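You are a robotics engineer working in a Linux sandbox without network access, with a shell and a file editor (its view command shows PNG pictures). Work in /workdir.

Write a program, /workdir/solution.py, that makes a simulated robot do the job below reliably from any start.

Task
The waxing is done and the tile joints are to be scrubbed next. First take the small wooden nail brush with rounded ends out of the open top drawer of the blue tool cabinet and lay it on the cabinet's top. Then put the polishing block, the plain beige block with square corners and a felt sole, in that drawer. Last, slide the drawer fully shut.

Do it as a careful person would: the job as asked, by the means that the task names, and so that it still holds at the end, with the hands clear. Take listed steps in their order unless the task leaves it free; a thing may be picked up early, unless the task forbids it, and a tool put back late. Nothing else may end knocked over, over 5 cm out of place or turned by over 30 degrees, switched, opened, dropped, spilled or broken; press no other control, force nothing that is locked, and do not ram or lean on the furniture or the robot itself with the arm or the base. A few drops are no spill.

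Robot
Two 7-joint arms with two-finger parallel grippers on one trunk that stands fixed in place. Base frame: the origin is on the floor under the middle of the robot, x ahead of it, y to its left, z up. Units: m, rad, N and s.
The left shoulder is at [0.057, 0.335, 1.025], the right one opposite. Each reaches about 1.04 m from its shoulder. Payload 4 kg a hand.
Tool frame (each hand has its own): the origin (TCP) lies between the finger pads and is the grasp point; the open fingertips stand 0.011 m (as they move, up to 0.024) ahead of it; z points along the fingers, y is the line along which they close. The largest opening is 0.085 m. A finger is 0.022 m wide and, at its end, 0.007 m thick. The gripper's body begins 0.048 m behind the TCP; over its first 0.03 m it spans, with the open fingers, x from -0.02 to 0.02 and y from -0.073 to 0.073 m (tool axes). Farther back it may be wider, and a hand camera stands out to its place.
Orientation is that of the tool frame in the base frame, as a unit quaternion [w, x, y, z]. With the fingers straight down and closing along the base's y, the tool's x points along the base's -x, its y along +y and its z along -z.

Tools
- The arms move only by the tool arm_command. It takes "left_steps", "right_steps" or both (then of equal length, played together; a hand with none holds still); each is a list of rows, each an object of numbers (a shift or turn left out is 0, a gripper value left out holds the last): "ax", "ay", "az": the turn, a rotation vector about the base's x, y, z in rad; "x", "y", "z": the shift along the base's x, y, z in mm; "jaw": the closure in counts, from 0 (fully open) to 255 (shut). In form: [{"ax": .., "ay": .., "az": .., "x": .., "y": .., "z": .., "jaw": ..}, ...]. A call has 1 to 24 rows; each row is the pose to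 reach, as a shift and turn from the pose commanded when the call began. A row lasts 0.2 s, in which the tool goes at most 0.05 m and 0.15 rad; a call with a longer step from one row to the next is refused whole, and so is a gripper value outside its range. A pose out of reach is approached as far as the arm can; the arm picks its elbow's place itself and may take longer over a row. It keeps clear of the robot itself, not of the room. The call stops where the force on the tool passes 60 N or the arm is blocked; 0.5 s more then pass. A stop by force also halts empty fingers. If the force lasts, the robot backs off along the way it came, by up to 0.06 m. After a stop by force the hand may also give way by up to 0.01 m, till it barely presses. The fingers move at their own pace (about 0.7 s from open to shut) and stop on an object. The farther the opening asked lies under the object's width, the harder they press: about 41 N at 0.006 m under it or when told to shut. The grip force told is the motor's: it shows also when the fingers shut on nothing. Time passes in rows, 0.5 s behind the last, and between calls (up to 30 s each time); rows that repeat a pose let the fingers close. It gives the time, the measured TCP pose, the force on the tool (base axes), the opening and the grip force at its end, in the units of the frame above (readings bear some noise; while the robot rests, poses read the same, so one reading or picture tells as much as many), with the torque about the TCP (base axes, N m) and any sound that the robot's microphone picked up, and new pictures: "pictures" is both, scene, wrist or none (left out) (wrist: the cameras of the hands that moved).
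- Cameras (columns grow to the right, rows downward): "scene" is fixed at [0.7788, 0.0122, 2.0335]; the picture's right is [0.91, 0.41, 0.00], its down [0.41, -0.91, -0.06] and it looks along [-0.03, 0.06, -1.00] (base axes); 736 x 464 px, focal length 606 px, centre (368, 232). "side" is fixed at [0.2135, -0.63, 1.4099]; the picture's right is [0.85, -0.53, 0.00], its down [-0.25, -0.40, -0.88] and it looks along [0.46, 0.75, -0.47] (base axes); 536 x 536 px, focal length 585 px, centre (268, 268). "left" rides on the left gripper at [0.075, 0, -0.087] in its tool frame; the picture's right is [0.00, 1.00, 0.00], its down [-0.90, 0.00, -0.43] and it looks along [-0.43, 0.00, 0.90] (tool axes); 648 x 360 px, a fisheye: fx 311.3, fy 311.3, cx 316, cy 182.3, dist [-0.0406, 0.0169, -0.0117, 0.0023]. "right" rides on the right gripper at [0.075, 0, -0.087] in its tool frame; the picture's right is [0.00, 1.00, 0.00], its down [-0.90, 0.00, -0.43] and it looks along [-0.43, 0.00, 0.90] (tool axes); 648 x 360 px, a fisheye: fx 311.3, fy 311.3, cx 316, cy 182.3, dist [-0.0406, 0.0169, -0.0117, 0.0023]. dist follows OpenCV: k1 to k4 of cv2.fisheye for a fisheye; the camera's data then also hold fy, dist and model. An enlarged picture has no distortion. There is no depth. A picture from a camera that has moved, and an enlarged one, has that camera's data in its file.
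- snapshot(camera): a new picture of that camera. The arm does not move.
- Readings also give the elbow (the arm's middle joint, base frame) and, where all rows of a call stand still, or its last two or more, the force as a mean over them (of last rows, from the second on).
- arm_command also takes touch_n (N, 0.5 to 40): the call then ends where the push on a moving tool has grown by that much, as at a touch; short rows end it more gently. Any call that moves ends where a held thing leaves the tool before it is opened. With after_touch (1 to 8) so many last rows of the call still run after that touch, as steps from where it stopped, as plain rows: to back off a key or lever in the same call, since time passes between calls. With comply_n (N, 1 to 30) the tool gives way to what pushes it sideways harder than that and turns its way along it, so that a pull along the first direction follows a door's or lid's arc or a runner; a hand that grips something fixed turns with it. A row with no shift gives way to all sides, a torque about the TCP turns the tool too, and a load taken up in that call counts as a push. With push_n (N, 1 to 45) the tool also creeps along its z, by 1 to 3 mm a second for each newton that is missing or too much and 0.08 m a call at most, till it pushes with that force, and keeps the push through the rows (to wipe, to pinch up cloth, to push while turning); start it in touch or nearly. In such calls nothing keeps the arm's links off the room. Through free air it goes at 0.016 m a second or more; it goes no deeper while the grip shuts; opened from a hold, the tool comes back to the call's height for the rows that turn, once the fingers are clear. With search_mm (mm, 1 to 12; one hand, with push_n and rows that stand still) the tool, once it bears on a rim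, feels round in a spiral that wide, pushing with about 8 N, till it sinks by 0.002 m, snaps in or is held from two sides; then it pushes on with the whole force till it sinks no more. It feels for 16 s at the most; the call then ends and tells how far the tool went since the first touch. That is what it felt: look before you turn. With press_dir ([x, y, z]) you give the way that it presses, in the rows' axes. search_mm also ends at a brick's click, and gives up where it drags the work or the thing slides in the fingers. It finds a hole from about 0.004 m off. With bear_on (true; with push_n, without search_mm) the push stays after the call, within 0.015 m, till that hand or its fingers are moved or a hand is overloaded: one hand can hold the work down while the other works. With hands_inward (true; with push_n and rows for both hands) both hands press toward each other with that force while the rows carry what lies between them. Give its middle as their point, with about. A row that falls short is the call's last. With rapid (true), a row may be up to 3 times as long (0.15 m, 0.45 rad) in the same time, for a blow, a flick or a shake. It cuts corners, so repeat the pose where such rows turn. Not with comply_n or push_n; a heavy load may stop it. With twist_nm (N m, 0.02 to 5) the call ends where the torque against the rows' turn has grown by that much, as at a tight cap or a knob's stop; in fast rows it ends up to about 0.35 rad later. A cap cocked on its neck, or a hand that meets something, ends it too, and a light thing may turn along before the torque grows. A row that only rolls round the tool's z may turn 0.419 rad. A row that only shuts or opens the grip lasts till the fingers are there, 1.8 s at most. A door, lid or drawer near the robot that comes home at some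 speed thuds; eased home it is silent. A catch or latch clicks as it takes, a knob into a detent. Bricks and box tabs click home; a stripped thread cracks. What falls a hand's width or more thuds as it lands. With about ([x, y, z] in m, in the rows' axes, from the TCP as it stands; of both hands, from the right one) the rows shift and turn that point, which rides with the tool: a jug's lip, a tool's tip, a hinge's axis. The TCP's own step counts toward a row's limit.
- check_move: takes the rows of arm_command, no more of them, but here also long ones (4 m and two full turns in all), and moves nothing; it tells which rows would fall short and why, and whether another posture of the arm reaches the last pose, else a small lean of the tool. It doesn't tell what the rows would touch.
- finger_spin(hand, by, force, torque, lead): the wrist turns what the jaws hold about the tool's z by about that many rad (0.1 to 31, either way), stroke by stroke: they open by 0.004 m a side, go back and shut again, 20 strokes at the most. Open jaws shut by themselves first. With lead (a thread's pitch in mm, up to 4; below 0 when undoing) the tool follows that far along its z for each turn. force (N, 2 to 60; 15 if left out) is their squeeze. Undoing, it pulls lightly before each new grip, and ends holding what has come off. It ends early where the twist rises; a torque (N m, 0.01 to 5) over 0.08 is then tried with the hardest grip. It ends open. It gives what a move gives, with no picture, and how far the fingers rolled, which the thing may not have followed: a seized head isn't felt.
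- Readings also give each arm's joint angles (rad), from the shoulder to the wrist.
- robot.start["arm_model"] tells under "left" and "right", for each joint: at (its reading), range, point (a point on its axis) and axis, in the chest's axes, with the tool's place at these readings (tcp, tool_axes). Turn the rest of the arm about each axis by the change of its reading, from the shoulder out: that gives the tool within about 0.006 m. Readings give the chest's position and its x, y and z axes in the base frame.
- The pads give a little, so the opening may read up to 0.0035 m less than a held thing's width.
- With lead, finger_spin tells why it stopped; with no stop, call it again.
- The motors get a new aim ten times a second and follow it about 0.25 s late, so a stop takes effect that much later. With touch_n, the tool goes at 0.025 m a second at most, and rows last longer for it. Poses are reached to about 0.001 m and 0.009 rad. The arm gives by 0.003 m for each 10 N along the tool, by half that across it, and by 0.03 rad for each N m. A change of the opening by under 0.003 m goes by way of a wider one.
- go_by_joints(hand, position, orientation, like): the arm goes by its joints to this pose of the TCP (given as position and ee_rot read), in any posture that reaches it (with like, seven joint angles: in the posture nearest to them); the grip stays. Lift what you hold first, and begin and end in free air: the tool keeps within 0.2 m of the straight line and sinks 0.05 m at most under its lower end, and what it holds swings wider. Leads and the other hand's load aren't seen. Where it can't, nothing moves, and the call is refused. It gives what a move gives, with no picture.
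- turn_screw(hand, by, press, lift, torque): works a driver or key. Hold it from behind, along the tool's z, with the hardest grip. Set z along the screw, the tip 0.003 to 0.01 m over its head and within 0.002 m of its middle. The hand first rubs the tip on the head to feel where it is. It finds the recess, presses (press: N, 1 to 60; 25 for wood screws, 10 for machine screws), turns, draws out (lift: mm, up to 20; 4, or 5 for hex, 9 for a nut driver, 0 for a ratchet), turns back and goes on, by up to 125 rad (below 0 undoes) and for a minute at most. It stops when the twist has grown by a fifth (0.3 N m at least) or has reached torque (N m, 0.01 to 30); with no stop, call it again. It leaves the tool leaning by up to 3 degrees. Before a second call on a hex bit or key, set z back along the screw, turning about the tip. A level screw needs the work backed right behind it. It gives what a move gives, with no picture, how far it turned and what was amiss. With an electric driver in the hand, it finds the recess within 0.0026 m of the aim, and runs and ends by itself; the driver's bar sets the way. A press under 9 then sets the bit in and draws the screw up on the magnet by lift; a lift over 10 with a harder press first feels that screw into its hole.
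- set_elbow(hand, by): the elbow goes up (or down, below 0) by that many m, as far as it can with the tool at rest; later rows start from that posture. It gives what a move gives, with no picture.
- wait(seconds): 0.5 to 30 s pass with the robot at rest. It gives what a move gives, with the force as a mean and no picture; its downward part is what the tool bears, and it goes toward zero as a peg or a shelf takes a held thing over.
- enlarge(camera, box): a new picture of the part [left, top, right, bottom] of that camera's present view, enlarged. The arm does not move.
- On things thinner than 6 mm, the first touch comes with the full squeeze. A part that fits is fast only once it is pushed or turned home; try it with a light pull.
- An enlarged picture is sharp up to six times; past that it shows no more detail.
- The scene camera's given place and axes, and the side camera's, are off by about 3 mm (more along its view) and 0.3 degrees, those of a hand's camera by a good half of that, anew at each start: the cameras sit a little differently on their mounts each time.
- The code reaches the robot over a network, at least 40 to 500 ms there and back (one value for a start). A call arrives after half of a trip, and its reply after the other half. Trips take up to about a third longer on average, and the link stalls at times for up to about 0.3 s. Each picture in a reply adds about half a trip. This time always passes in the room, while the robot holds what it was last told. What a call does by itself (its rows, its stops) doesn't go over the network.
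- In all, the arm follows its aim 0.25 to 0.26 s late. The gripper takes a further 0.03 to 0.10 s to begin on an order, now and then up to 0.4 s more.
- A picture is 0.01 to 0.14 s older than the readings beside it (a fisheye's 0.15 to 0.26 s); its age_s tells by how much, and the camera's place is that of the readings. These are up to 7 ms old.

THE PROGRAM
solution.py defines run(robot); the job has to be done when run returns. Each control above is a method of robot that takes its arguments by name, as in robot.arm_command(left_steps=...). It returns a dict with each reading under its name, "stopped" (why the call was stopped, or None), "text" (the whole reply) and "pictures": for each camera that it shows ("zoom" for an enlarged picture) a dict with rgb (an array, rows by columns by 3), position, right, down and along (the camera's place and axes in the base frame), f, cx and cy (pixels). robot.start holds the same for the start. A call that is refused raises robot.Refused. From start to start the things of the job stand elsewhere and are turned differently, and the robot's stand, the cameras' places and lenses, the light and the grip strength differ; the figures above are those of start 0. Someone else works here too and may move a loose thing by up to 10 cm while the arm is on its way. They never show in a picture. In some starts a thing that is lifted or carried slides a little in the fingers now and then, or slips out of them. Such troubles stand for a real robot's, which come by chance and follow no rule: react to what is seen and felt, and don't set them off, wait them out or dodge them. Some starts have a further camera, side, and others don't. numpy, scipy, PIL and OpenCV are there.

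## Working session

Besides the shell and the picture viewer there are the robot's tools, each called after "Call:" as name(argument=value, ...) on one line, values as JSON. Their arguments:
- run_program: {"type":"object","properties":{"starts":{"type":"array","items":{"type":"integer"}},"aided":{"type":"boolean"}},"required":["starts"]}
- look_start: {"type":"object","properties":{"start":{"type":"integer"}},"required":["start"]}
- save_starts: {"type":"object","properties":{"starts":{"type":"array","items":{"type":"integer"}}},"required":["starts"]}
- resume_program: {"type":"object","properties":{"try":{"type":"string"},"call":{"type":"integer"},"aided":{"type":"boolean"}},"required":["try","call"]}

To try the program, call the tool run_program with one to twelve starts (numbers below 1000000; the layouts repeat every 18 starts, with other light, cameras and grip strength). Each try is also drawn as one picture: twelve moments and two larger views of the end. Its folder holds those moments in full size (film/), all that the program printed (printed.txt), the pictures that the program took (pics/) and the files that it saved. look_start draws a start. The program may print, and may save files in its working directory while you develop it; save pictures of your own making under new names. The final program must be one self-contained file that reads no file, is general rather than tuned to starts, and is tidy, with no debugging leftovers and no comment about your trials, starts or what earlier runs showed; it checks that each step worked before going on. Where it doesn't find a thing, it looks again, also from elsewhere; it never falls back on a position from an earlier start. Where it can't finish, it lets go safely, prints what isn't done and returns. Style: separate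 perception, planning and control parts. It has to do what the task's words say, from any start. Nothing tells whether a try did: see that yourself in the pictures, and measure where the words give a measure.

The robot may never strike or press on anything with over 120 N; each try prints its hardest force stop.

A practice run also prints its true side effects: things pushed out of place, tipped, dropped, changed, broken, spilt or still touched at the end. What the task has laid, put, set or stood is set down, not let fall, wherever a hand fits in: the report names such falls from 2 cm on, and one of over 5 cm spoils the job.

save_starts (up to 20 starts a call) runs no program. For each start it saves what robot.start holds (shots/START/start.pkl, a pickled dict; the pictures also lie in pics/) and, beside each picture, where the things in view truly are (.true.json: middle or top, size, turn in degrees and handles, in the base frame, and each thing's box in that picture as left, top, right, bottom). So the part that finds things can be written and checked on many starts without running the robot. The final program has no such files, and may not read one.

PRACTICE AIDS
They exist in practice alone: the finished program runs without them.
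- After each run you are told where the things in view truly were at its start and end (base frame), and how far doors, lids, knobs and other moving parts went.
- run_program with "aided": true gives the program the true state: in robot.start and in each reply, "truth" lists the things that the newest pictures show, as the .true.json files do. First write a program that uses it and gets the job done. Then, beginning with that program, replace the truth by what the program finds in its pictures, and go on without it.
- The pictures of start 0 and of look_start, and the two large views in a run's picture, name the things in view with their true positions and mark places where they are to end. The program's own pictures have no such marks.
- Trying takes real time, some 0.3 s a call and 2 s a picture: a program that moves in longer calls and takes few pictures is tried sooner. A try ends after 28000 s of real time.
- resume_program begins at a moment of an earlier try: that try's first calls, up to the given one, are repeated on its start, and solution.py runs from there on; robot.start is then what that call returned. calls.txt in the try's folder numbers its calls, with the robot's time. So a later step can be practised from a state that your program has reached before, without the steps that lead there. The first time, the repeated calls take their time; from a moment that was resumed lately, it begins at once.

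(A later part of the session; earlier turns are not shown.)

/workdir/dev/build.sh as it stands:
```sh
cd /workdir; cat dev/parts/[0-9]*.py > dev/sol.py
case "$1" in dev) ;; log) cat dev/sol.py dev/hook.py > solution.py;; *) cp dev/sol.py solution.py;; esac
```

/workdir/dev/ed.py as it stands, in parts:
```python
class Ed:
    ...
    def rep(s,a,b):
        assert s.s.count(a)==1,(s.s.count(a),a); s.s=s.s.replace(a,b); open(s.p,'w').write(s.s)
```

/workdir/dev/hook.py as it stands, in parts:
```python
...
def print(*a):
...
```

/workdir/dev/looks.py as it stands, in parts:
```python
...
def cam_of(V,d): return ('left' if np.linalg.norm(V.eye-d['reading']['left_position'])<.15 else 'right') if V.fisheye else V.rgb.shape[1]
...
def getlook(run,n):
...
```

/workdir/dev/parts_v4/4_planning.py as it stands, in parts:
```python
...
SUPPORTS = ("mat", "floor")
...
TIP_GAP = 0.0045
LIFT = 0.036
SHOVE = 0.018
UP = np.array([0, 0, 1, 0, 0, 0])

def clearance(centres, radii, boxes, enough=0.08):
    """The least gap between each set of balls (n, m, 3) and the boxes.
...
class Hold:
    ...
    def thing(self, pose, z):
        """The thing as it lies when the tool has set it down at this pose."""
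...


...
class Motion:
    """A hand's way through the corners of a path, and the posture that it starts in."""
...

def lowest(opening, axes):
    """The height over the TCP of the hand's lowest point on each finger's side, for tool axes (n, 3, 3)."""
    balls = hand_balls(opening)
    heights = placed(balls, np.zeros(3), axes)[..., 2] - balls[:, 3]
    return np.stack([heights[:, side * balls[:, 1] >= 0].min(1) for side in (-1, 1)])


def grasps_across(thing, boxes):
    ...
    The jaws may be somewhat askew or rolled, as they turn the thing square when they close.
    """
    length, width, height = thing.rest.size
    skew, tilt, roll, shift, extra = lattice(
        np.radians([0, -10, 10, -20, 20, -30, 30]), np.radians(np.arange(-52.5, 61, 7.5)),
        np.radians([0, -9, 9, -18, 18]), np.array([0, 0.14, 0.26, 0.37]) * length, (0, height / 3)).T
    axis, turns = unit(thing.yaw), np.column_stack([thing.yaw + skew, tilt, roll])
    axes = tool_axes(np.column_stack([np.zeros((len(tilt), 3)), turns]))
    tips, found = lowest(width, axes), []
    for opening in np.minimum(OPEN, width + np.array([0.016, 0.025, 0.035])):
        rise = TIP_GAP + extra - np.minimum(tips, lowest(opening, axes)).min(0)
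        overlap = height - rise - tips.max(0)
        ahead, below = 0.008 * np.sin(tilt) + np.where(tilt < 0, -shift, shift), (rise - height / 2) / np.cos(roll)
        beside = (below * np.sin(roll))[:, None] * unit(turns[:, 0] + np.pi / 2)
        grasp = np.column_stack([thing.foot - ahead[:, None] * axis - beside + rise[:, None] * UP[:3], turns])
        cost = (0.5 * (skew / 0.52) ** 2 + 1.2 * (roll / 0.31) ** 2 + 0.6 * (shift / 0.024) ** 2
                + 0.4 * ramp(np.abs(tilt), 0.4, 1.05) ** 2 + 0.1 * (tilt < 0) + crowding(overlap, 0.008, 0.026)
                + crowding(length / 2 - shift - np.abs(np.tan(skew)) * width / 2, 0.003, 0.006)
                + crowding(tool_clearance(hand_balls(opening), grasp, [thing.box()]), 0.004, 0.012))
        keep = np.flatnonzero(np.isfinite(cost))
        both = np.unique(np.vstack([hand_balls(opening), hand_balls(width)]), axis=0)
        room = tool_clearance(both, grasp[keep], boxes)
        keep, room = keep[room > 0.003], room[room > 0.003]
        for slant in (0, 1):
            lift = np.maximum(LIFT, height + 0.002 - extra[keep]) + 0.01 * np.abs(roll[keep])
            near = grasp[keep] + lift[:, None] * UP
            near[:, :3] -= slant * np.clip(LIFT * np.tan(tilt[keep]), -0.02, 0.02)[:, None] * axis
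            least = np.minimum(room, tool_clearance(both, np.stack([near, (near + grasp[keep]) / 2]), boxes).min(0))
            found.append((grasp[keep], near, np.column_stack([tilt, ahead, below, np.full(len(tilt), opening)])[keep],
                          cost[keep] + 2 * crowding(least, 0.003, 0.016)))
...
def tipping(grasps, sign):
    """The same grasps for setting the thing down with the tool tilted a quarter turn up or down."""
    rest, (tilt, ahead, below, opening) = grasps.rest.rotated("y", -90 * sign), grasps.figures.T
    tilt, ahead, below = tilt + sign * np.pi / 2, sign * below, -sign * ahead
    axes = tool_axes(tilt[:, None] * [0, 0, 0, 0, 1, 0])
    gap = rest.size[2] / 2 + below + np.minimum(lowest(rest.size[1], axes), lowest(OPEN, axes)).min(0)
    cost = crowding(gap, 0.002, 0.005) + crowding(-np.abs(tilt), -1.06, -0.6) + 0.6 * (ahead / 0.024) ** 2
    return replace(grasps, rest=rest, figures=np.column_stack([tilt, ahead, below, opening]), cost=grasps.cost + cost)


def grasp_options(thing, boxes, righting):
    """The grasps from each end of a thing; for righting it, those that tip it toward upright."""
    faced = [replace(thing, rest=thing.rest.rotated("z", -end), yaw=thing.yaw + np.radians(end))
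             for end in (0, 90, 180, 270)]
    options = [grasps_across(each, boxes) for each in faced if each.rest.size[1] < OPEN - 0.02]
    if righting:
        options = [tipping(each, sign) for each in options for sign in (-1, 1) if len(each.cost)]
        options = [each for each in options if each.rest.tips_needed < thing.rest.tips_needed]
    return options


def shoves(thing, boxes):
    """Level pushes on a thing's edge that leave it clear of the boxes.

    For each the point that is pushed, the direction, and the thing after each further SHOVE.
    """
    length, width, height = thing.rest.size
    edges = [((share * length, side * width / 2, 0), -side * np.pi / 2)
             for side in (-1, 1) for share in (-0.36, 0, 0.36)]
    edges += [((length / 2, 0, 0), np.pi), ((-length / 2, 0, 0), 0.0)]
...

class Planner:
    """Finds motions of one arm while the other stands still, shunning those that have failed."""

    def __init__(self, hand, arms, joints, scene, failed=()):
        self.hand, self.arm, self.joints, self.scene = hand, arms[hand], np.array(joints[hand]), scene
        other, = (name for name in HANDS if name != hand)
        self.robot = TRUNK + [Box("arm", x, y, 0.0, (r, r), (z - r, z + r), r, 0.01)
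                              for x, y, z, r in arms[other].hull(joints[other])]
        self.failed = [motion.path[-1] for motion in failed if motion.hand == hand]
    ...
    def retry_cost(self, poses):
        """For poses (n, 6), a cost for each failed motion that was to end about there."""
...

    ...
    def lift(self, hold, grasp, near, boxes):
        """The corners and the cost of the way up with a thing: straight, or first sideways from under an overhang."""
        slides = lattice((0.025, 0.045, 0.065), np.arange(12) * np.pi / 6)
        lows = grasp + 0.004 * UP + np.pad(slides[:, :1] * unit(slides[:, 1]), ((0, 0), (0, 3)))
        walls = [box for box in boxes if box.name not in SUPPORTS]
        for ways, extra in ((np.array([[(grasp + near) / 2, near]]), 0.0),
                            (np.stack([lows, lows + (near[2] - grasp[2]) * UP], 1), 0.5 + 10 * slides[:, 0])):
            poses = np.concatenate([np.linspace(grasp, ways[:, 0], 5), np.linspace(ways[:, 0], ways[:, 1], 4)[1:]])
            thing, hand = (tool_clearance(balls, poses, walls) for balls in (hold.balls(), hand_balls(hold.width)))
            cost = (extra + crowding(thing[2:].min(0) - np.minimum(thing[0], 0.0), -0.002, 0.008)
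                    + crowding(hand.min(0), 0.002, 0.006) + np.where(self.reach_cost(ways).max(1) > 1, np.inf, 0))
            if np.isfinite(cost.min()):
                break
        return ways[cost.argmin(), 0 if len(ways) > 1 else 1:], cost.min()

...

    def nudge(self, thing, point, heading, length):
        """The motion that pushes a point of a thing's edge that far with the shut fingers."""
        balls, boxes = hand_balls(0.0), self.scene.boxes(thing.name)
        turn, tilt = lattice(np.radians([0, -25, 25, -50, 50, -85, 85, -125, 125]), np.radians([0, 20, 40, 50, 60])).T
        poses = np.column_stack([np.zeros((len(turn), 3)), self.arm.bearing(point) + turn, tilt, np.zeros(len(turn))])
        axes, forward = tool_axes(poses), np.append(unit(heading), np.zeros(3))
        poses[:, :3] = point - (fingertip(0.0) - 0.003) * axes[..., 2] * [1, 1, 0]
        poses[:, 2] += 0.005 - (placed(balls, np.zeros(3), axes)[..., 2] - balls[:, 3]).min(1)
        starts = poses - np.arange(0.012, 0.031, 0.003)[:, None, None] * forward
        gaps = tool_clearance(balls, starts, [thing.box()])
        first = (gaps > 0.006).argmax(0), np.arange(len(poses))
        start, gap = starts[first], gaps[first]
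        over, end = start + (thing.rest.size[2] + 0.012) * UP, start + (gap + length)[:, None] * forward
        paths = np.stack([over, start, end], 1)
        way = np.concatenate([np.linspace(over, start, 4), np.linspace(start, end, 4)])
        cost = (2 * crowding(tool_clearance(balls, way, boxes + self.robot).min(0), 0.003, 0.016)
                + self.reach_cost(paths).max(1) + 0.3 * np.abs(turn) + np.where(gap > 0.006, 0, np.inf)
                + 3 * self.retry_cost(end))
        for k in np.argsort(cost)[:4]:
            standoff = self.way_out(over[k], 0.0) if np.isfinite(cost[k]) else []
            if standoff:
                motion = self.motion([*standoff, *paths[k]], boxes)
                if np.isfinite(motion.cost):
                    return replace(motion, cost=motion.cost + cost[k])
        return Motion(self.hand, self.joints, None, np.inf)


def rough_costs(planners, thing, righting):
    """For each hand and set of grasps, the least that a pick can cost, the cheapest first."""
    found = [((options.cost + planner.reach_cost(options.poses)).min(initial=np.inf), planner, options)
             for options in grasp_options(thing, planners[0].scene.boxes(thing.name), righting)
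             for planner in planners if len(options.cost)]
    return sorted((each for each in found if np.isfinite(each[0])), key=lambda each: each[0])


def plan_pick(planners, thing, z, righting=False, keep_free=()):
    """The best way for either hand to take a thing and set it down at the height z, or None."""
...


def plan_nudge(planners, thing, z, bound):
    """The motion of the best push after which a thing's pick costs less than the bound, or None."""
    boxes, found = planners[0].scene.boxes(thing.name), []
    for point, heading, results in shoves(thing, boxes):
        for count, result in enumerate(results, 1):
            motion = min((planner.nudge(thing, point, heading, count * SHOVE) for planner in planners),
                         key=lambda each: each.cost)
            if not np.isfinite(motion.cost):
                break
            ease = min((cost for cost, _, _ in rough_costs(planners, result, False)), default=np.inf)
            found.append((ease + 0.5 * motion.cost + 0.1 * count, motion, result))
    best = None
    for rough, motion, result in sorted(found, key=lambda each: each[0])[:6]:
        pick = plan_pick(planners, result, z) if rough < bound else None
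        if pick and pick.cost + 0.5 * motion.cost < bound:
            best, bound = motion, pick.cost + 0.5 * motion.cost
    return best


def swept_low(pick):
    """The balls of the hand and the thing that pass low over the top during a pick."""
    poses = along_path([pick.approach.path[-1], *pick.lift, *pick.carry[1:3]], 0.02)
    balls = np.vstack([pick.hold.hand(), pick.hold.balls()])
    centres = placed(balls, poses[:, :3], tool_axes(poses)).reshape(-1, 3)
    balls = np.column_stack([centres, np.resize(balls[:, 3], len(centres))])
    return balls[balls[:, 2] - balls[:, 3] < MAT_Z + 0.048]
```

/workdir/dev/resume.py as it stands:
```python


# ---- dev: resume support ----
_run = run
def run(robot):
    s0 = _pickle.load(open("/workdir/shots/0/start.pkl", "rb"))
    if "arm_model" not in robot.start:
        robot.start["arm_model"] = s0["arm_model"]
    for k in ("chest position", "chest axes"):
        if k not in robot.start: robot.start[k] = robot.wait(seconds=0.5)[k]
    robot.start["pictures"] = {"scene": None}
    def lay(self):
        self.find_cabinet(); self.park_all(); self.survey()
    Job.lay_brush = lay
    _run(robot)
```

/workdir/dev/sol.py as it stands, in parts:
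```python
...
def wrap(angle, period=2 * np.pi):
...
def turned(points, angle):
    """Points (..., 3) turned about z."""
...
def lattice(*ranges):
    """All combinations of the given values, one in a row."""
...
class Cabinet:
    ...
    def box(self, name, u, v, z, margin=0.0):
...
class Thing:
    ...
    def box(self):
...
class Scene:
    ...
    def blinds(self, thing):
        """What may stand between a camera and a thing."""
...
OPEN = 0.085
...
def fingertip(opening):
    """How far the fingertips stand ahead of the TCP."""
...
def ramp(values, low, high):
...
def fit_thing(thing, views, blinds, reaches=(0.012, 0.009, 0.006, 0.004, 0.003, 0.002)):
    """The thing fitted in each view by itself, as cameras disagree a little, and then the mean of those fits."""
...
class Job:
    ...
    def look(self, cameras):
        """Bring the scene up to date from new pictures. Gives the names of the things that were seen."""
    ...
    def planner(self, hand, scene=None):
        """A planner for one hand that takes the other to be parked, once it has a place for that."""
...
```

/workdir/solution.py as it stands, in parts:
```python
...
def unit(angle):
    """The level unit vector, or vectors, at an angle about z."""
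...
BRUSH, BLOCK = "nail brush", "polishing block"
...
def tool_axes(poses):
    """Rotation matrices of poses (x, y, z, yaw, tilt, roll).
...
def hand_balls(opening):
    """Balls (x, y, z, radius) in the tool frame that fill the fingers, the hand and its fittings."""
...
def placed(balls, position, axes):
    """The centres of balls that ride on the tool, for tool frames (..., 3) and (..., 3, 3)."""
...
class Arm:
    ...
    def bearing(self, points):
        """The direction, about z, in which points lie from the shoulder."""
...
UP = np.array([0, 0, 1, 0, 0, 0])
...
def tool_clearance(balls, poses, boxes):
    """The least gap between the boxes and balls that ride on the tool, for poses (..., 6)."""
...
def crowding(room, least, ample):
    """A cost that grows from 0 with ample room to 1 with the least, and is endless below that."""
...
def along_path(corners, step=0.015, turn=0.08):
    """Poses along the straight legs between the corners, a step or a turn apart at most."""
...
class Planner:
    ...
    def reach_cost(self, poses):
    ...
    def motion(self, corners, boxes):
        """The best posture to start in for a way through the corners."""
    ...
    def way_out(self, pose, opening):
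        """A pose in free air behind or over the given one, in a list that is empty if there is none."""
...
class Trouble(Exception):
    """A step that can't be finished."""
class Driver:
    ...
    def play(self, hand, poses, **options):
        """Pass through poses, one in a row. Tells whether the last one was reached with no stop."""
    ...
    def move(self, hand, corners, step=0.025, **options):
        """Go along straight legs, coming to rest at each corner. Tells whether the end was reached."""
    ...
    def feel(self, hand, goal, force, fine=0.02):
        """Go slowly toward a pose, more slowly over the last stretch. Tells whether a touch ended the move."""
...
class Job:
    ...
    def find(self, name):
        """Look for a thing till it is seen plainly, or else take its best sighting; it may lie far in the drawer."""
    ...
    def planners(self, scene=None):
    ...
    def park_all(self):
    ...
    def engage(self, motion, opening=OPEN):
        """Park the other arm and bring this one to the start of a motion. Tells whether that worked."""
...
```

View /workdir/dev/m0.png

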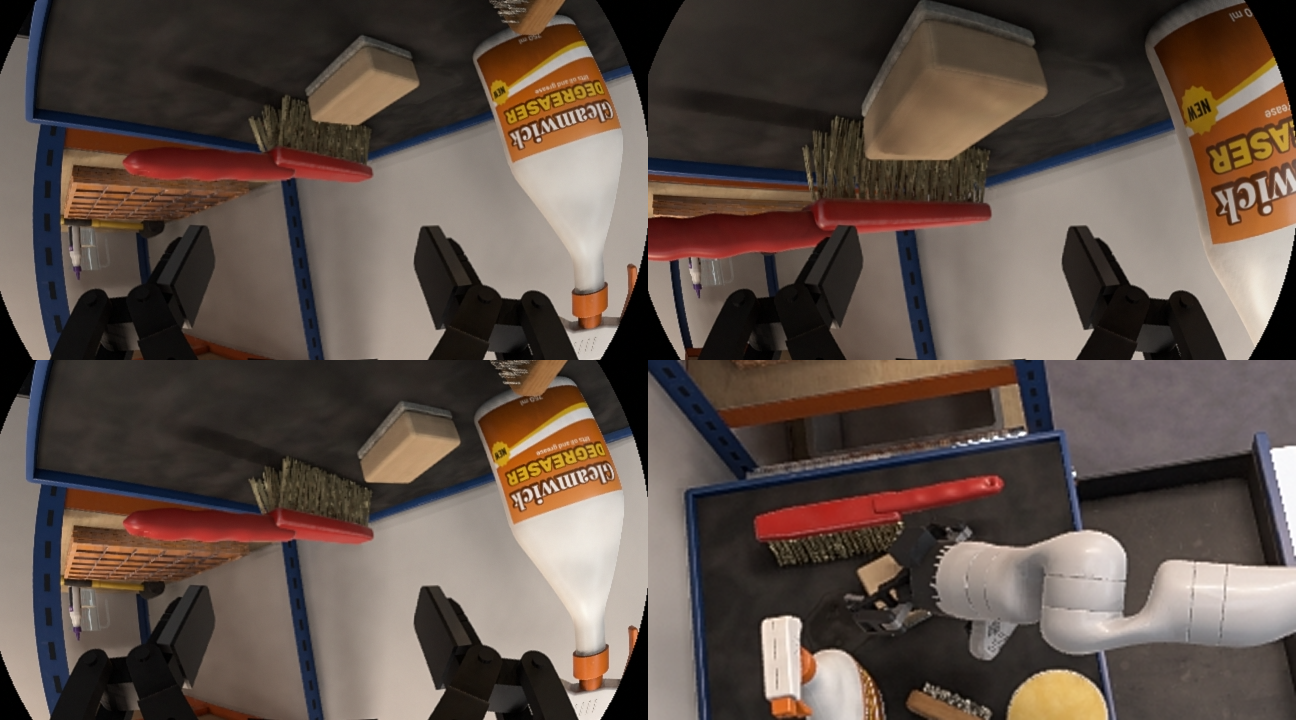

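```bash
cd /workdir; export OMP_NUM_THREADS=1; sh dev/build.sh dev; cat > dev/t_close.py <<'E'
from looks import *
import re
out=[]
for run in sorted(os.path.basename(p) for g in sys.argv[1:] for p in glob.glob('/workdir/runs/'+g)):
    L=open(f'/workdir/runs/{run}/log.txt').read().splitlines()
    for i,l in enumerate(L):
        if ' approach ' in l and 'None' not in l:
            ns=[int(re.search(r'look(\d+)',x).group(1)) for x in L[:i] if re.search(r'\] look\d',x)][-2:]
            res=[]
            for n in ns:
                sc,views,d=getlook(run,n)
                V=views[1]; hand=cam_of(V,d); p=np.array(d['reading'][hand+'_position']); w,x,y,z=d['reading'][hand+'_ee_rot']; R=S.Rotation.from_quat([x,y,z,w]).as_matrix()
                if n==ns[-1] or not res: pass
                name=min(sc.things,key=lambda k:np.linalg.norm(sc.things[k].foot-np.array(getlook(run,ns[-1])[2]['reading'][hand+'_position'])))
                t=S.fit_thing(sc.things[name],views,sc.blinds(sc.things[name]))
                c=S.fit_thing(t,views[1:],sc.blinds(t),(0.005,0.003,0.002))
                g=d['truth'].get('nail brush' if name==S.BRUSH else 'felt polishing block')
                if not g: continue
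                e=np.array([c.x-g['centre'][0],c.y-g['centre'][1],0])
                ey=e@R[:,1]; ex=e@np.cross(R[:,1],[0,0,1])
                res.append((1000*ey,1000*ex,np.degrees(S.wrap(c.yaw-np.radians(g['yaw']),np.pi)),c.quality))
            if len(res)==2:
                out.append((name==S.BLOCK,*res[0],*res[1]))
out=np.array(out); np.set_printoptions(precision=2,suppress=True,linewidth=200)
for b in (0,1):
    o=out[out[:,0]==b][:,1:]; print(b,len(o),'mean',o.mean(0),'sd',o.std(0)); print(np.sort(o[:,4]))
E
python dev/t_close.py '017_*' '021_*' '015_*' 2>&1 | tail
```

```text
0 29 mean [-0.29  0.01  0.    1.   -0.23  0.15 -0.08  0.99] sd [1.26 1.15 0.33 0.   1.22 1.17 0.31 0.03]
[-2.19 -1.88 -1.87 -1.82 -1.79 -1.43 -1.09 -0.95 -0.9  -0.87 -0.64 -0.58 -0.55 -0.38 -0.35 -0.13 -0.1  -0.01  0.11  0.18  0.28  0.54  0.65  0.71  0.74  1.23  1.24  2.19  3.09]
1 31 mean [-0.04 -0.51 -0.04  1.   -0.02 -0.64  0.04  0.99] sd [1.31 1.82 0.37 0.02 1.34 1.68 0.45 0.02]
[-3.41 -2.8  -1.81 -1.41 -1.3  -1.19 -1.06 -0.94 -0.9  -0.64 -0.57 -0.5  -0.34 -0.13 -0.1   0.17  0.19  0.31  0.43  0.46  0.53  0.65  0.96  1.05  1.13  1.24  1.29  1.83  1.88  2.06  2.27]
```

```bash
cd /workdir; for r in 021_start207 021_start212 016_start16; do echo == $r; grep -v "look[0-9]" runs/$r/log.txt | grep -A7 "approach.*t-53" | cut -c1-170; done
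```

```text
== 021_start207
[135] approach 1s -> left c1.8 yaw88 sk-10 t-53 r-9 ah-6 z49 o85 -> [0.561 0.029 0.901 1.45 ]
    feel False miss [ 1.391  0.637 -1.74 ] F[0.8, 0.5, -0.1]  open 0.0853 
    jaws left 0.000 -> 0.0514 F[0.0, -0.4, 0.4] grip 40.4
[139] grasp 0s -> True
    PLAY FAILED miss [  2.096  -0.326 120.152] stopped in row 2 (left hand): the held thing left the tool; the commanded pose is now the measured one open 0.0 F[0.1, -0.2
    jaws left 0.085 -> 0.085 F[0.2, 1.3, -0.4] grip 0.0
[151] carry 1s -> False
[162] PLAN 1.6s left c0.3 yaw92 sk0 t0 r0 ah0 z26 o75 -> [ 0.548  0.008  0.878 -0.59 ]
== 021_start212
[117] approach 1s -> left c1.9 yaw-187 sk-10 t-53 r9 ah-18 z38 o85 -> [ 0.571  0.098  0.89  -1.709]
    feel False miss [-0.434  1.19   0.027] F[0.1, -0.3, -0.1]  open 0.0849 
    jaws left 0.000 -> 0.0534 F[-0.1, 0.8, 2.7] grip 29.9
[122] grasp 0s -> True
    PLAY FAILED miss [ 0.741  0.173 -2.044] stopped in row 4 (left hand): the held thing left the tool; the commanded pose is now the measured one open 0.0001 F[-0.4, -0.
    jaws left 0.085 -> 0.0851 F[0.4, 0.5, 0.1] grip 0.1
[127] carry 0s -> False
[128] PLAN 4.3s left c1.5 yaw-189 sk0 t-53 r0 ah-18 z38 o85 -> [ 0.571  0.098  0.89  -1.709]
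[141] approach 1s -> left c1.5 yaw-190 sk0 t-53 r0 ah-18 z38 o85 -> [ 0.571  0.098  0.89  -1.709]
    feel False miss [-0.838 -0.128  0.72 ] F[0.1, 0.9, 0.0]  open 0.0851 
    jaws left 0.000 -> 0.0499 F[-0.3, -0.1, -0.3] grip 30.7
[146] grasp 0s -> True
    feel True miss [ 0.108 -0.872 23.82 ] F[0.4, 1.4, 0.0] stopped in row 7 (left hand): touch open 0.0499 
    feel True miss [ 0.108 -1.472  7.42 ] F[0.3, -0.4, -0.2] stopped in row 7 (left hand): touch open 0.0499 
    jaws left 0.085 -> 0.0851 F[0.1, -0.5, -0.6] grip 0.0
[168] set_down 0s -> True
== 016_start16
[140] approach 3s -> left c3.5 yaw140 sk30 t-53 r-9 ah-6 z38 o85 -> [0.539 0.212 0.89  1.048]
    feel False miss [ 0.702  1.41  -3.273] F[-0.6, 0.0, -0.8]  open 0.0847 
    jaws left 0.000 -> 0.0539 F[-0.8, 0.7, 4.2] grip 31.8
[145] grasp 0s -> True
    PLAY FAILED miss [-0.198 -0.69  -5.744] None open 0.0523 q[ 0.335  1.019  0.086  0.639 -0.471  0.623 -2.435] {}
    PLAY FAILED miss [ 1.839 -0.771 39.552] stopped in row 3 (left hand): the held thing left the tool; the commanded pose is now the measured one open 0.0002 q[-0.452  1
    feel True miss [ 1.839 -0.771 39.552] F[0.6, 0.4, -0.2] stopped in row 3 (left hand): the held thing left the tool open 0.0002 
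    feel True miss [ 1.339 -1.171 16.852] F[-0.1, 0.1, 0.4] stopped in row 8 (left hand): touch open 0.0002 
```

```bash
cd /workdir; sed -n 74,84p runs/021_start214/calls.txt; tail -3 runs/021_start214/calls.txt; sh dev/build.sh log; cat dev/resume.py >> solution.py; cat >> solution.py <<'E'

def _probe(self):
    th = self.find(BLOCK)
    best=None
    for pl in self.planners():
        balls, boxes = hand_balls(0.0), self.scene.boxes()
        for tilt in np.radians([50,55,60,65]):
          for turn in (0,.3,-.3):
            b = pl.arm.bearing(th.foot)
            pose = np.array([0,0,0,b+turn,tilt,0]); axes = tool_axes(pose)
            c = placed(balls, np.zeros(3), axes); k = (c[:,2]-balls[:,3]).argmin()
            low = c[k] - [0,0,balls[k,3]]; low[:2] = (low[:2] @ unit(b+turn)[:2]) * unit(b+turn)[:2]
            pose[:3] = th.foot + [0,0,0.032] - low
            over = pose + 0.02*UP; end = pose.copy(); end[:3] -= 0.04*unit(b)
            so = pl.way_out(over, 0.0)
            if not so: continue
            room = tool_clearance(balls, along_path([over,pose,end]), self.scene.boxes(BLOCK)).min()
            m = pl.motion([*so, over, pose, end], boxes)
            cost = m.cost + crowding(room,0.004,0.02) + pl.reach_cost(pose)
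            if best is None or cost < best[0]: best=(cost,m)
    cost,m = best
    _b.print(cost, m.hand, m.path)
    self.engage(m, 0.0); d=self.driver; h=m.hand
    so, over, pose, end = m.path
    d.move(h,[over]); d.feel(h, pose-0.01*UP, 3.0); _b.print('touch', d.pose(h)-pose, d.reading[h+'_force'])
    st=d.pose(h); e=st+(end-pose)
    d.play(h, along_path([st,e],0.004)[1:], push_n=5, press_dir=[0,0,-1]); _b.print(d.pose(h)-e, d.reading[h+'_force'], d.reading['stopped'])
    d.move(h,[d.pose(h)+0.03*UP]); d.move(h,[so]); self.park_all()
    t2=self.find(BLOCK); _b.print(t2.foot-th.foot, end-pose, t2.yaw-th.yaw)
    raise Trouble('probe')
Job.stow_block=_probe
E
```

```text
74 126.5 s arm_command
75 126.7 s snapshot
76 128.1 s wait
77 128.2 s snapshot
78 128.9 s snapshot
79 130.2 s wait
80 130.4 s snapshot
81 137.4 s go_by_joints
82 142.4 s go_by_joints
83 143.5 s arm_command
84 143.7 s snapshot
121 215.8 s go_by_joints
122 218.3 s go_by_joints
123 220.8 s go_by_joints
```

Call:
resume_program(try="021_start214", call=122, aided=true)

```text
start 214: the program ran to its end; ended at 285 s after 35 calls; force stops 0; side effects: none; picture: runs/022_start214/film.png
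truly, at the start (base frame, m): nail brush middle [0.65, 0.017, 0.869], turned -23.0 degrees; cabinet top top [0.918, 0.15, 0.96], turned -90.0 degrees; felt polishing block middle [0.915, -0.012, 0.976], turned 110.0 degrees; top cabinet drawer inside top [0.659, 0.15, 0.852], turned -90.0 degrees; top cabinet drawer middle [0.569, 0.15, 0.872], slid to 0.25 (shut 0.0, open 0.375)
truly, at the end (base frame, m): nail brush middle [0.866, 0.138, 0.978], turned -34.0 degrees; cabinet top top [0.918, 0.15, 0.96], turned -90.0 degrees; felt polishing block middle [0.926, 0.032, 0.976], turned 129.0 degrees; top cabinet drawer inside top [0.659, 0.15, 0.852], turned -90.0 degrees; top cabinet drawer middle [0.569, 0.15, 0.872], slid to 0.25 (shut 0.0, open 0.375)
truly, parts that move: top cabinet drawer slides from 0 (shut) to 375 (open) mm: 250 at the start, 250 to 250 on the way, 250 at the end; degreaser bottle trigger turns from 0 (shut) to 20 (open) degrees: -0 at the start, -0 to -0 on the way, -0 at the end; second cabinet drawer slides from 0 (shut) to 375 (open) mm: 0 at the start, 0 to 0 on the way, 0 at the end; third cabinet drawer slides from 0 (shut) to 375 (open) mm: 0 at the start, 0 to 0 on the way, 0 at the end; fourth cabinet drawer slides from 0 (shut) to 375 (open) mm: 0 at the start, 0 to 0 on the way, 0 at the end
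0.034074722899476786 left [[ 0.864  0.028  1.069 -0.032  1.134  0.   ]
 [ 0.945  0.025  1.031 -0.032  1.134  0.   ]
 [ 0.945  0.025  1.011 -0.032  1.134  0.   ]
 [ 0.907  0.038  1.011 -0.032  1.134  0.   ]]
touch [ 0.001 -0.     0.001 -0.003 -0.001  0.004] [-0.2, 0.7, 1.4]
[ 0.001 -0.001 -0.    -0.     0.008  0.   ] [2.0, -0.6, 4.0] None
[-0.033  0.01   0.   ] [-0.038  0.013  0.     0.     0.     0.   ] -0.03504185493302758
Not finished, as probe: the polishing block is not in the drawer; the drawer is not shut.
```

```bash
cd /workdir; cat dev/t_mc.py; cat dev/t_mc2.py; cat dev/t_nudge.py; cat dev/ed.py; cat dev/t_plan.py
```

```text
from t_plan import *
import multiprocessing as mp
def case(k):
    rng=np.random.default_rng(k); s=k%18; sc=scene_of(s); name=(S.BLOCK,S.BRUSH)[(k//18)%2]; th=sc.things[name]
    for _ in range(200):
        d=rng.uniform(.05,.1)*S.unit(rng.uniform(0,7)); t=replace(th,x=th.x+d[0],y=th.y+d[1])
        pts=t.foot+S.turned(S.lattice(np.linspace(-.5,.5,9),np.linspace(-.5,.5,5),[.5])*t.rest.size,t.yaw); l=sc.cabinet.to_local(pts)
        if t.z>.9: ok=(abs(l[:,0])<.218).all() and (abs(l[:,1])<.328).all()
        else: ok=(l[:,0]>-.458).all() and (l[:,0]<-.23).all() and (abs(l[:,1])<.297).all()
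        if ok and all(b.distance(pts).min()>.003 for b in sc.loose(name) if b.name not in('card','ink pad')) and all(b.level_distance(pts).min()>.003 for b in sc.loose(name) if b.name=='ink pad' and t.z>.9) : break
    sc.things[name]=t
    return s,sc,t
def one(k):
    s,sc,t=case(k); A,J=parked(s,sc,False); t0=time.time()
    p=S.plan_pick([S.Planner(h,A,J,sc) for h in S.HANDS],t,S.FLOOR_Z if t.name==S.BLOCK else S.MAT_Z)
    return k,s,t.name[:4],np.round(sc.cabinet.to_local(t.foot)[:2],3).tolist(),round(np.degrees(S.wrap(t.yaw-sc.cabinet.yaw,np.pi))),p.cost if p else np.inf,time.time()-t0
if __name__=='__main__':
    R=mp.Pool(2).map(one,range(int(sys.argv[1])))
    for r in R:
        if r[5]>6: print(r)
    for n in('poli','nail'):
        c=np.array([r[5] for r in R if r[2]==n]); print(n,len(c),'none',np.isinf(c).sum(),'>5',(c>5).sum(),'>3',(c>3).sum())
    print(np.mean([r[6] for r in R]),max(r[6] for r in R))
from t_mc import *
if __name__=='__main__':
    R=mp.Pool(2).map(one,[int(a) for a in sys.argv[1:]])
    print([(r[0],round(float(r[5]),1)) for r in R]); print(np.mean([r[6] for r in R]))
from t_mc import *
def one(k):
    s,sc,t=case(k); A,J=parked(s,sc,False); t0=time.time()
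    PL=[S.Planner(h,A,J,sc) for h in S.HANDS]
    m=S.plan_nudge(PL,t,S.FLOOR_Z if t.name==S.BLOCK else S.MAT_Z,np.inf)
    d='NONE' if m is None else f'{m.hand} mc{m.cost:.1f} yaw{np.degrees(m.path[-1,3]):.0f} t{np.degrees(m.path[-1,4]):.0f} from{S.turned(m.path[-2,:3]-t.foot,-t.yaw)*1000} by{S.turned(m.path[-1,:3]-m.path[-2,:3],-t.yaw)*1000}'
    return f'{k} {s} {t.name[:4]} xy{t.foot[:2]} {np.degrees(S.wrap(t.yaw,np.pi)):.0f} {d} {time.time()-t0:.0f}s'
if __name__=='__main__':
    for r in mp.Pool(2).imap(one,[int(a) for a in sys.argv[1:]]): print(r)
class Ed:
    def __init__(s,p): s.p='/workdir/dev/parts/'+p if not p.startswith('/') else p; s.s=open(s.p).read()
    def rep(s,a,b):
        assert s.s.count(a)==1,(s.s.count(a),a); s.s=s.s.replace(a,b); open(s.p,'w').write(s.s)
from t_perc import *
from dataclasses import replace
np.set_printoptions(precision=2)
SC=pickle.load(open('/workdir/dev/scenes.pkl','rb'))
def scene_of(s):
    e=SC[s]; cabn=S.Cabinet(*e['cab']); cl=dict(e['clutter'])
    c=cabn.to_local([*cl['tin'][:2],0]); x,y,_=cabn.to_base(c+[.219,-.041,0]); cl['bottle']=(x,y,cabn.yaw+np.pi/2)
    th={k:S.Thing(S.RESTS[k][0],*p) for k,p in zip((S.BRUSH,S.BLOCK),e['things'])}
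    return S.Scene(cabn,cl,th)
def desc(p,sc):
    if p is None: return 'NONE'
    g=p.approach.path[-1]; pl=p.carry[-1]; sk=np.degrees(S.wrap(g[3]-p.thing.yaw,np.pi))
    return f'{p.approach.hand[0]} c{p.cost:.1f} yaw{np.degrees(g[3]):.0f} sk{sk:.0f} t{np.degrees(g[4]):.0f} r{np.degrees(g[5]):.0f} ah{p.hold.ahead*1000:.0f} z{(g[2]-p.thing.z)*1000:.0f} o{p.hold.opening*1000:.0f} -> {np.round(sc.cabinet.to_local(pl[:3])[:2]*1000)} yaw{np.degrees(pl[3]):.0f} h{p.carry[1][2]:.3f} mc{p.approach.cost:.1f}'
def parked(s,sc,verbose=True):
    d,T=load(s); A=arms(d); J={h:np.array(d[h+'_joint angles']) for h in S.HANDS}; cam=np.array(d['pictures']['scene']['position'])
    for h in S.HANDS:
        P=S.Planner(h,A,J,sc); ok=False
        for q in P.parking(cam):
            w=P.transit(q)
            if w is not None: J[h]=q; ok=True; break
        if verbose: print('   park',h,ok and len(w),J[h],A[h].forward(J[h][None])[0][0])
    return A,J
if __name__=='__main__':
  for s in [int(a) for a in sys.argv[1:]] or range(18):
    sc=scene_of(s); t=time.time(); print(s); A,J=parked(s,sc)
    PL=lambda: [S.Planner(h,A,J,sc) for h in S.HANDS]
    t1=time.time(); b=S.plan_pick(PL(),sc.things[S.BLOCK],S.FLOOR_Z); t2=time.time()
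    print('   block',desc(b,sc),f'{t2-t1:.1f}s', b and S.Planner(b.approach.hand,A,J,sc).transit(b.approach.posture) is not None)
    r=S.plan_pick(PL(),sc.things[S.BRUSH],S.MAT_Z,False,S.swept_low(b) if b else ()); t3=time.time()
    print('   brush',desc(r,sc),f'{t3-t2:.1f}s', r and S.Planner(r.approach.hand,A,J,sc).transit(r.approach.posture) is not None)
    for name,f in (('look',lambda P:P.lookout(-.36,0,1.22,1.0)),('push',lambda P:P.push()),('pull',lambda P:P.pull(.32))):
        ms=[f(P) for P in PL()]; print('  ',name,[(m.hand,round(m.cost,2),None if m.path is None else np.round(sc.cabinet.to_local(m.path[0,:3]),2).tolist()) for m in ms],end='')
    print(f' {time.time()-t3:.1f}s')
```

```bash
cd /workdir; export OMP_NUM_THREADS=1; (cd dev; python t_plan.py 2>&1 | grep "block\|brush" > out_before.txt) ; python - <<'E'
import sys; sys.path.insert(0,'dev')
from ed import Ed
e=Ed('4_planning.py')
e.rep('''def lowest(opening, axes):
    """The height over the TCP of the hand's lowest point on each finger's side, for tool axes (n, 3, 3)."""
    balls = hand_balls(opening)
    heights = placed(balls, np.zeros(3), axes)[..., 2] - balls[:, 3]
    return np.stack([heights[:, side * balls[:, 1] >= 0].min(1) for side in (-1, 1)])
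''','''def lowest(balls, axes):
    """The height over the TCP of the lowest point of balls that ride on the tool, for tool axes (n, 3, 3)."""
    return (placed(balls, np.zeros(3), axes)[..., 2] - balls[:, 3]).min(1)


def higher_tip(opening, axes):
    """The height over the TCP down to which both fingertips reach."""
    balls = hand_balls(opening)
    return np.max([lowest(balls[(balls[:, 2] > -0.01) & (side * balls[:, 1] > 0)], axes) for side in (-1, 1)], 0)
''')
e.rep('''    tips, found = lowest(width, axes), []
    for opening in np.minimum(OPEN, width + np.array([0.016, 0.025, 0.035])):
        rise = TIP_GAP + extra - np.minimum(tips, lowest(opening, axes)).min(0)
        overlap = height - rise - tips.max(0)
''','''    tips, found = higher_tip(min(OPEN, width + 0.008), axes), []
    for opening in np.unique(np.minimum(OPEN, width + np.array([0.016, 0.025, 0.035]))):
        both = np.unique(np.vstack([hand_balls(opening), hand_balls(width)]), axis=0)
        rise = TIP_GAP + extra - lowest(both, axes)
''')
e.rep('''        cost = (0.5 * (skew / 0.52) ** 2 + 1.2 * (roll / 0.31) ** 2 + 0.6 * (shift / 0.024) ** 2
                + 0.4 * ramp(np.abs(tilt), 0.4, 1.05) ** 2 + 0.1 * (tilt < 0) + crowding(overlap, 0.008, 0.026)
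                + crowding(length / 2 - shift - np.abs(np.tan(skew)) * width / 2, 0.003, 0.006)
                + crowding(tool_clearance(hand_balls(opening), grasp, [thing.box()]), 0.004, 0.012))
        keep = np.flatnonzero(np.isfinite(cost))
        both = np.unique(np.vstack([hand_balls(opening), hand_balls(width)]), axis=0)
''','''        gap = tool_clearance(hand_balls(opening), grasp, [thing.box()])
        cost = (0.5 * (skew / 0.52) ** 2 + 1.2 * (roll / 0.31) ** 2 + 0.6 * (shift / 0.024) ** 2
                + 0.4 * ramp(np.abs(tilt), 0.4, 1.05) ** 2 + 0.1 * (tilt < 0)
                + 4 * crowding(height - rise - tips, 0.007, 0.023) + 1.7 * crowding(gap, 0.002, 0.012)
                + crowding(length / 2 - shift - np.abs(np.tan(skew)) * width / 2, 0.003, 0.006))
        keep = np.flatnonzero(np.isfinite(cost))
''')
e.rep('''    gap = rest.size[2] / 2 + below + np.minimum(lowest(rest.size[1], axes), lowest(OPEN, axes)).min(0)
''','''    gap = rest.size[2] / 2 + below + lowest(np.vstack([hand_balls(rest.size[1]), hand_balls(OPEN)]), axes)
''')
e.rep("if each.rest.size[1] < OPEN - 0.02]","if each.rest.size[1] < OPEN - 0.004]")
a=e.s.index('def shoves('); b=e.s.index('class Planner:')
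e.rep(e.s[a:b],'''def slides(thing, boxes):
    """The thing at each of the places to which it can be slid in a straight line, clear of the boxes."""
    body = lattice(np.linspace(-0.5, 0.5, 7), (-0.5, 0, 0.5), (0.3, 0.9)) * (np.array(thing.rest.size) - 0.003)
    body, boxes = thing.foot + turned(body, thing.yaw), [box for box in boxes if box.name not in SUPPORTS]
    lengths = np.arange(0, 0.121, 0.005)
    for heading in thing.yaw + np.arange(16) * np.pi / 8:
        room = clearance(body + lengths[:, None, None] * unit(heading), np.zeros(len(body)), boxes)
        free = np.minimum.accumulate(room) > min(0.006, room[0] - 0.0015)
        for length in lengths[free][[k for k in (5, 10, 16, 24) if free[k]]]:
            dx, dy, _ = length * unit(heading)
            yield replace(thing, x=thing.x + dx, y=thing.y + dy)


''')
a=e.s.index('    def nudge(self'); b=e.s.index('def rough_costs(')
e.rep(e.s[a:b],'''    def drag(self, thing, goal):
        """The motion that slides a thing to the goal with the shut fingertips pressed on its top."""
        balls, boxes, (length, _, height) = hand_balls(0.0), self.scene.boxes(thing.name), thing.rest.size
        turn, tilt, share = lattice(np.radians([0, -25, 25, -50, 50, -85, 85]), np.radians([0, 20, 35, 50, 65]),
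                                    (0, -0.2, 0.2, -0.35, 0.35)).T
        yaw = self.arm.bearing(thing.foot) + turn
        ahead = (fingertip(0.0) * np.sin(tilt) - 0.011 * np.cos(tilt) * (tilt > 0))[:, None] * unit(yaw)
        start = np.column_stack([thing.foot + (share * length)[:, None] * unit(thing.yaw) - ahead, yaw, tilt, 0 * yaw])
        start[:, 2] += height - lowest(balls[balls[:, 2] > 0], tool_axes(start))
        end = start + np.append(goal.foot - thing.foot, np.zeros(3))
        paths = np.stack([start + 0.015 * UP, start, end, end + 0.015 * UP], 1)
        way = np.concatenate([np.linspace(paths[:, 1], paths[:, 2], 5), np.linspace(paths[:, 0], paths[:, 3], 3)])
        cost = (2 * crowding(tool_clearance(balls, way, boxes + self.robot).min(0), 0.003, 0.016) + 6 * share ** 2
                + self.reach_cost(paths).max(1) + 0.3 * np.abs(turn) + 3 * self.retry_cost(paths[:, -1]))
        for k in np.argsort(cost)[:4]:
            standoff = self.way_out(paths[k, 0], 0.0) if np.isfinite(cost[k]) else []
            if standoff:
                motion = self.motion([*standoff, *paths[k]], boxes)
                if np.isfinite(motion.cost):
                    return replace(motion, cost=motion.cost + cost[k])
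        return Motion(self.hand, self.joints, None, np.inf)


''')
a=e.s.index('def plan_nudge('); b=e.s.index('def swept_low(')
e.rep(e.s[a:b],'''def plan_drag(planners, thing, z, bound):
    """The motion of the best slide after which a thing's pick costs less than the bound, or None."""
    found = []
    for goal in slides(thing, planners[0].scene.boxes(thing.name)):
        ease = min((cost for cost, _, _ in rough_costs(planners, goal, False)), default=np.inf)
        found.append((ease + 4 * np.linalg.norm(goal.foot - thing.foot), goal))
    best, tried = None, 0
    for ease, goal in sorted(found, key=lambda each: each[0]):
        if ease + 0.5 >= bound or tried == 6:
            break
        motion = min((planner.drag(thing, goal) for planner in planners), key=lambda each: each.cost)
        if ease + 0.5 * motion.cost < bound:
            pick, tried = plan_pick(planners, goal, z), tried + 1
            if pick and pick.cost + 0.5 * motion.cost < bound:
                best, bound = motion, pick.cost + 0.5 * motion.cost
    return best


''')
e.rep("SHOVE = 0.018\n","")
e.rep('''        slides = lattice((0.025, 0.045, 0.065), np.arange(12) * np.pi / 6)
        lows = grasp + 0.004 * UP + np.pad(slides[:, :1] * unit(slides[:, 1]), ((0, 0), (0, 3)))''','''        length, heading = lattice((0.025, 0.045, 0.065), np.arange(12) * np.pi / 6).T
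        lows = grasp + 0.004 * UP + np.pad(length[:, None] * unit(heading), ((0, 0), (0, 3)))''')
e.rep("0.5 + 10 * slides[:, 0]","0.5 + 10 * length")
E
sh dev/build.sh dev; cd dev; python t_plan.py 2>&1 | grep "block\|brush" > out_after.txt; paste -d'\n' out_before.txt out_after.txt | sed 's/->.*mc/mc/' | awk 'NR%2==1{a=$0} NR%2==0{print int((NR-1)/4), a, " |", $0}' | cut -c1-170
```

```text
0    block r c2.1 yaw45 sk-30 t38 r-9 ah5 z31 o85 mc0.2 1.6s True  |    block r c2.6 yaw45 sk-30 t38 r-9 ah5 z31 o85 mc0.2 1.7s True
0    brush l c1.5 yaw-17 sk0 t15 r0 ah15 z41 o71 mc0.0 2.1s True  |    brush l c1.6 yaw-17 sk0 t22 r9 ah3 z33 o71 mc0.0 2.2s True
1    block r c2.2 yaw44 sk-20 t53 r-9 ah6 z29 o85 mc0.7 1.3s True  |    block l c2.6 yaw-26 sk-90 t45 r0 ah6 z20 o85 mc0.4 1.6s True
1    brush l c2.2 yaw-38 sk0 t22 r0 ah3 z29 o61 mc0.0 2.1s True  |    brush l c1.0 yaw-48 sk-10 t38 r0 ah5 z29 o71 mc0.1 1.8s True
2    block l c1.4 yaw139 sk10 t-53 r0 ah-6 z38 o85 mc0.1 2.9s True  |    block l c1.6 yaw-51 sk0 t53 r0 ah18 z25 o75 mc0.4 2.4s True
2    brush r c2.5 yaw131 sk-20 t53 r0 ah6 z26 o71 mc1.0 2.4s True  |    brush r c2.5 yaw131 sk-20 t53 r0 ah6 z26 o71 mc1.0 2.5s True
3    block l c0.4 yaw-6 sk-10 t38 r0 ah5 z27 o85 mc0.0 1.8s True  |    block l c0.4 yaw-6 sk-10 t38 r0 ah5 z27 o85 mc0.0 1.9s True
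3    brush l c1.9 yaw62 sk-20 t53 r-9 ah20 z29 o71 mc0.1 4.9s True  |    brush l c1.9 yaw62 sk-20 t53 r-9 ah20 z29 o71 mc0.1 1.7s True
4    block l c0.9 yaw2 sk0 t38 r0 ah5 z38 o75 mc0.0 1.7s True  |    block l c1.2 yaw-18 sk-20 t30 r0 ah4 z27 o85 mc0.0 2.1s True
4    brush r c1.7 yaw87 sk-0 t53 r0 ah6 z26 o61 mc0.2 6.7s True  |    brush r c1.7 yaw87 sk-0 t53 r0 ah6 z26 o61 mc0.2 5.7s True
5    block r c2.2 yaw32 sk-20 t53 r0 ah6 z36 o85 mc0.5 1.2s True  |    block r c2.7 yaw32 sk-20 t53 r0 ah6 z36 o85 mc0.5 1.5s True
5    brush l c0.8 yaw-121 sk10 t22 r0 ah3 z29 o71 mc0.1 2.9s True  |    brush l c0.9 yaw-121 sk10 t22 r0 ah3 z29 o71 mc0.2 3.9s True
6    block l c2.9 yaw-6 sk-10 t53 r0 ah36 z25 o75 mc0.2 3.9s True  |    block l c2.9 yaw-6 sk-10 t53 r0 ah36 z25 o75 mc0.2 3.0s True
6    brush l c4.1 yaw-136 sk-10 t22 r9 ah28 z33 o71 mc0.7 12.3s True  |    brush l c4.1 yaw-136 sk-10 t22 r9 ah28 z33 o71 mc0.7 12.9s True
7    block r c2.5 yaw61 sk10 t30 r-18 ah4 z35 o85 mc0.0 1.8s True  |    block l c2.4 yaw-39 sk90 t45 r0 ah6 z20 o85 mc0.4 1.9s True
7    brush l c0.6 yaw8 sk0 t38 r0 ah5 z29 o61 mc0.0 1.8s True  |    brush l c1.0 yaw8 sk0 t38 r0 ah5 z29 o61 mc0.1 2.8s True
8    block r c1.1 yaw57 sk-10 t30 r-9 ah4 z32 o85 mc0.1 1.6s True  |    block r c1.6 yaw57 sk-10 t30 r-9 ah4 z32 o85 mc0.1 2.0s True
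8    brush l c1.1 yaw-12 sk0 t22 r0 ah3 z29 o71 mc0.0 4.5s True  |    brush l c1.1 yaw-12 sk0 t22 r0 ah3 z29 o71 mc0.0 3.8s True
9    block l c1.7 yaw88 sk-10 t-53 r-9 ah-6 z49 o85 mc0.0 1.8s True  |    block l c2.0 yaw8 sk-90 t22 r0 ah3 z20 o85 mc0.0 2.1s True
9    brush r c1.9 yaw5 sk-0 t22 r0 ah3 z41 o61 mc0.1 14.1s True  |    brush l c2.0 yaw-155 sk20 t22 r9 ah3 z33 o71 mc0.2 22.1s True
10    block r c1.4 yaw29 sk10 t22 r0 ah3 z38 o85 mc0.2 9.3s True  |    block r c2.1 yaw29 sk10 t22 r0 ah3 z38 o85 mc0.2 6.7s True
10    brush r c1.1 yaw68 sk10 t22 r0 ah3 z29 o61 mc0.1 12.0s True  |    brush r c1.1 yaw68 sk10 t22 r0 ah3 z29 o61 mc0.1 10.4s True
11    block l c1.9 yaw-27 sk-30 t45 r0 ah6 z37 o85 mc0.1 1.9s True  |    block l c2.4 yaw-27 sk-30 t45 r0 ah6 z37 o85 mc0.1 1.5s True
11    brush l c0.8 yaw48 sk-10 t22 r0 ah3 z29 o71 mc0.0 5.3s True  |    brush l c0.8 yaw48 sk-10 t22 r0 ah3 z29 o71 mc0.0 6.0s True
12    block l c2.6 yaw126 sk30 t-53 r-9 ah-6 z49 o85 mc0.1 2.0s True  |    block l c3.0 yaw-54 sk30 t60 r0 ah7 z24 o85 mc0.9 2.2s True
12    brush l c2.6 yaw-80 sk-0 t45 r0 ah6 z28 o71 mc0.1 2.9s True  |    brush l c3.2 yaw-80 sk-0 t45 r0 ah6 z28 o61 mc0.1 3.7s True
13    block l c1.5 yaw-55 sk20 t38 r0 ah5 z38 o85 mc0.0 1.3s True  |    block l c2.1 yaw-55 sk20 t38 r0 ah5 z38 o85 mc0.0 1.7s True
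13    brush l c0.5 yaw-61 sk0 t38 r0 ah5 z29 o71 mc0.0 2.3s True  |    brush l c0.5 yaw-61 sk0 t38 r0 ah5 z29 o61 mc0.0 3.4s True
14    block r c1.6 yaw13 sk10 t60 r0 ah7 z24 o85 mc0.5 4.5s True  |    block r c1.6 yaw13 sk10 t60 r0 ah7 z24 o85 mc0.5 3.8s True
14    brush l c1.1 yaw-35 sk0 t38 r0 ah5 z40 o61 mc0.0 1.8s True  |    brush l c1.2 yaw-25 sk10 t38 r0 ah5 z29 o71 mc0.1 2.9s True
15    block l c1.2 yaw30 sk-20 t22 r-9 ah3 z32 o85 mc0.0 1.4s True  |    block l c1.7 yaw30 sk-20 t22 r-9 ah3 z32 o85 mc0.0 1.8s True
15    brush l c0.5 yaw97 sk-0 t7 r0 ah1 z29 o71 mc0.0 2.0s True  |    brush l c0.5 yaw97 sk-0 t7 r0 ah1 z29 o61 mc0.0 2.8s True
16    block l c3.5 yaw140 sk30 t-53 r-9 ah-6 z38 o85 mc0.5 2.2s True  |    block l c4.4 yaw-40 sk30 t53 r9 ah6 z29 o85 mc1.0 1.6s True
16    brush l c2.1 yaw-13 sk10 t38 r0 ah5 z29 o71 mc0.0 2.9s True  |    brush l c2.1 yaw-13 sk10 t38 r0 ah5 z29 o71 mc0.1 3.6s True
17    block r c3.2 yaw28 sk0 t-7 r-18 ah-1 z35 o85 mc0.2 6.0s True  |    block r c3.4 yaw-162 sk-10 t0 r9 ah11 z30 o85 mc0.8 5.0s True
17    brush r c0.6 yaw-61 sk-10 t30 r0 ah4 z29 o71 mc0.0 1.8s True  |    brush r c0.4 yaw-51 sk0 t30 r0 ah4 z29 o61 mc0.1 2.0s True
```

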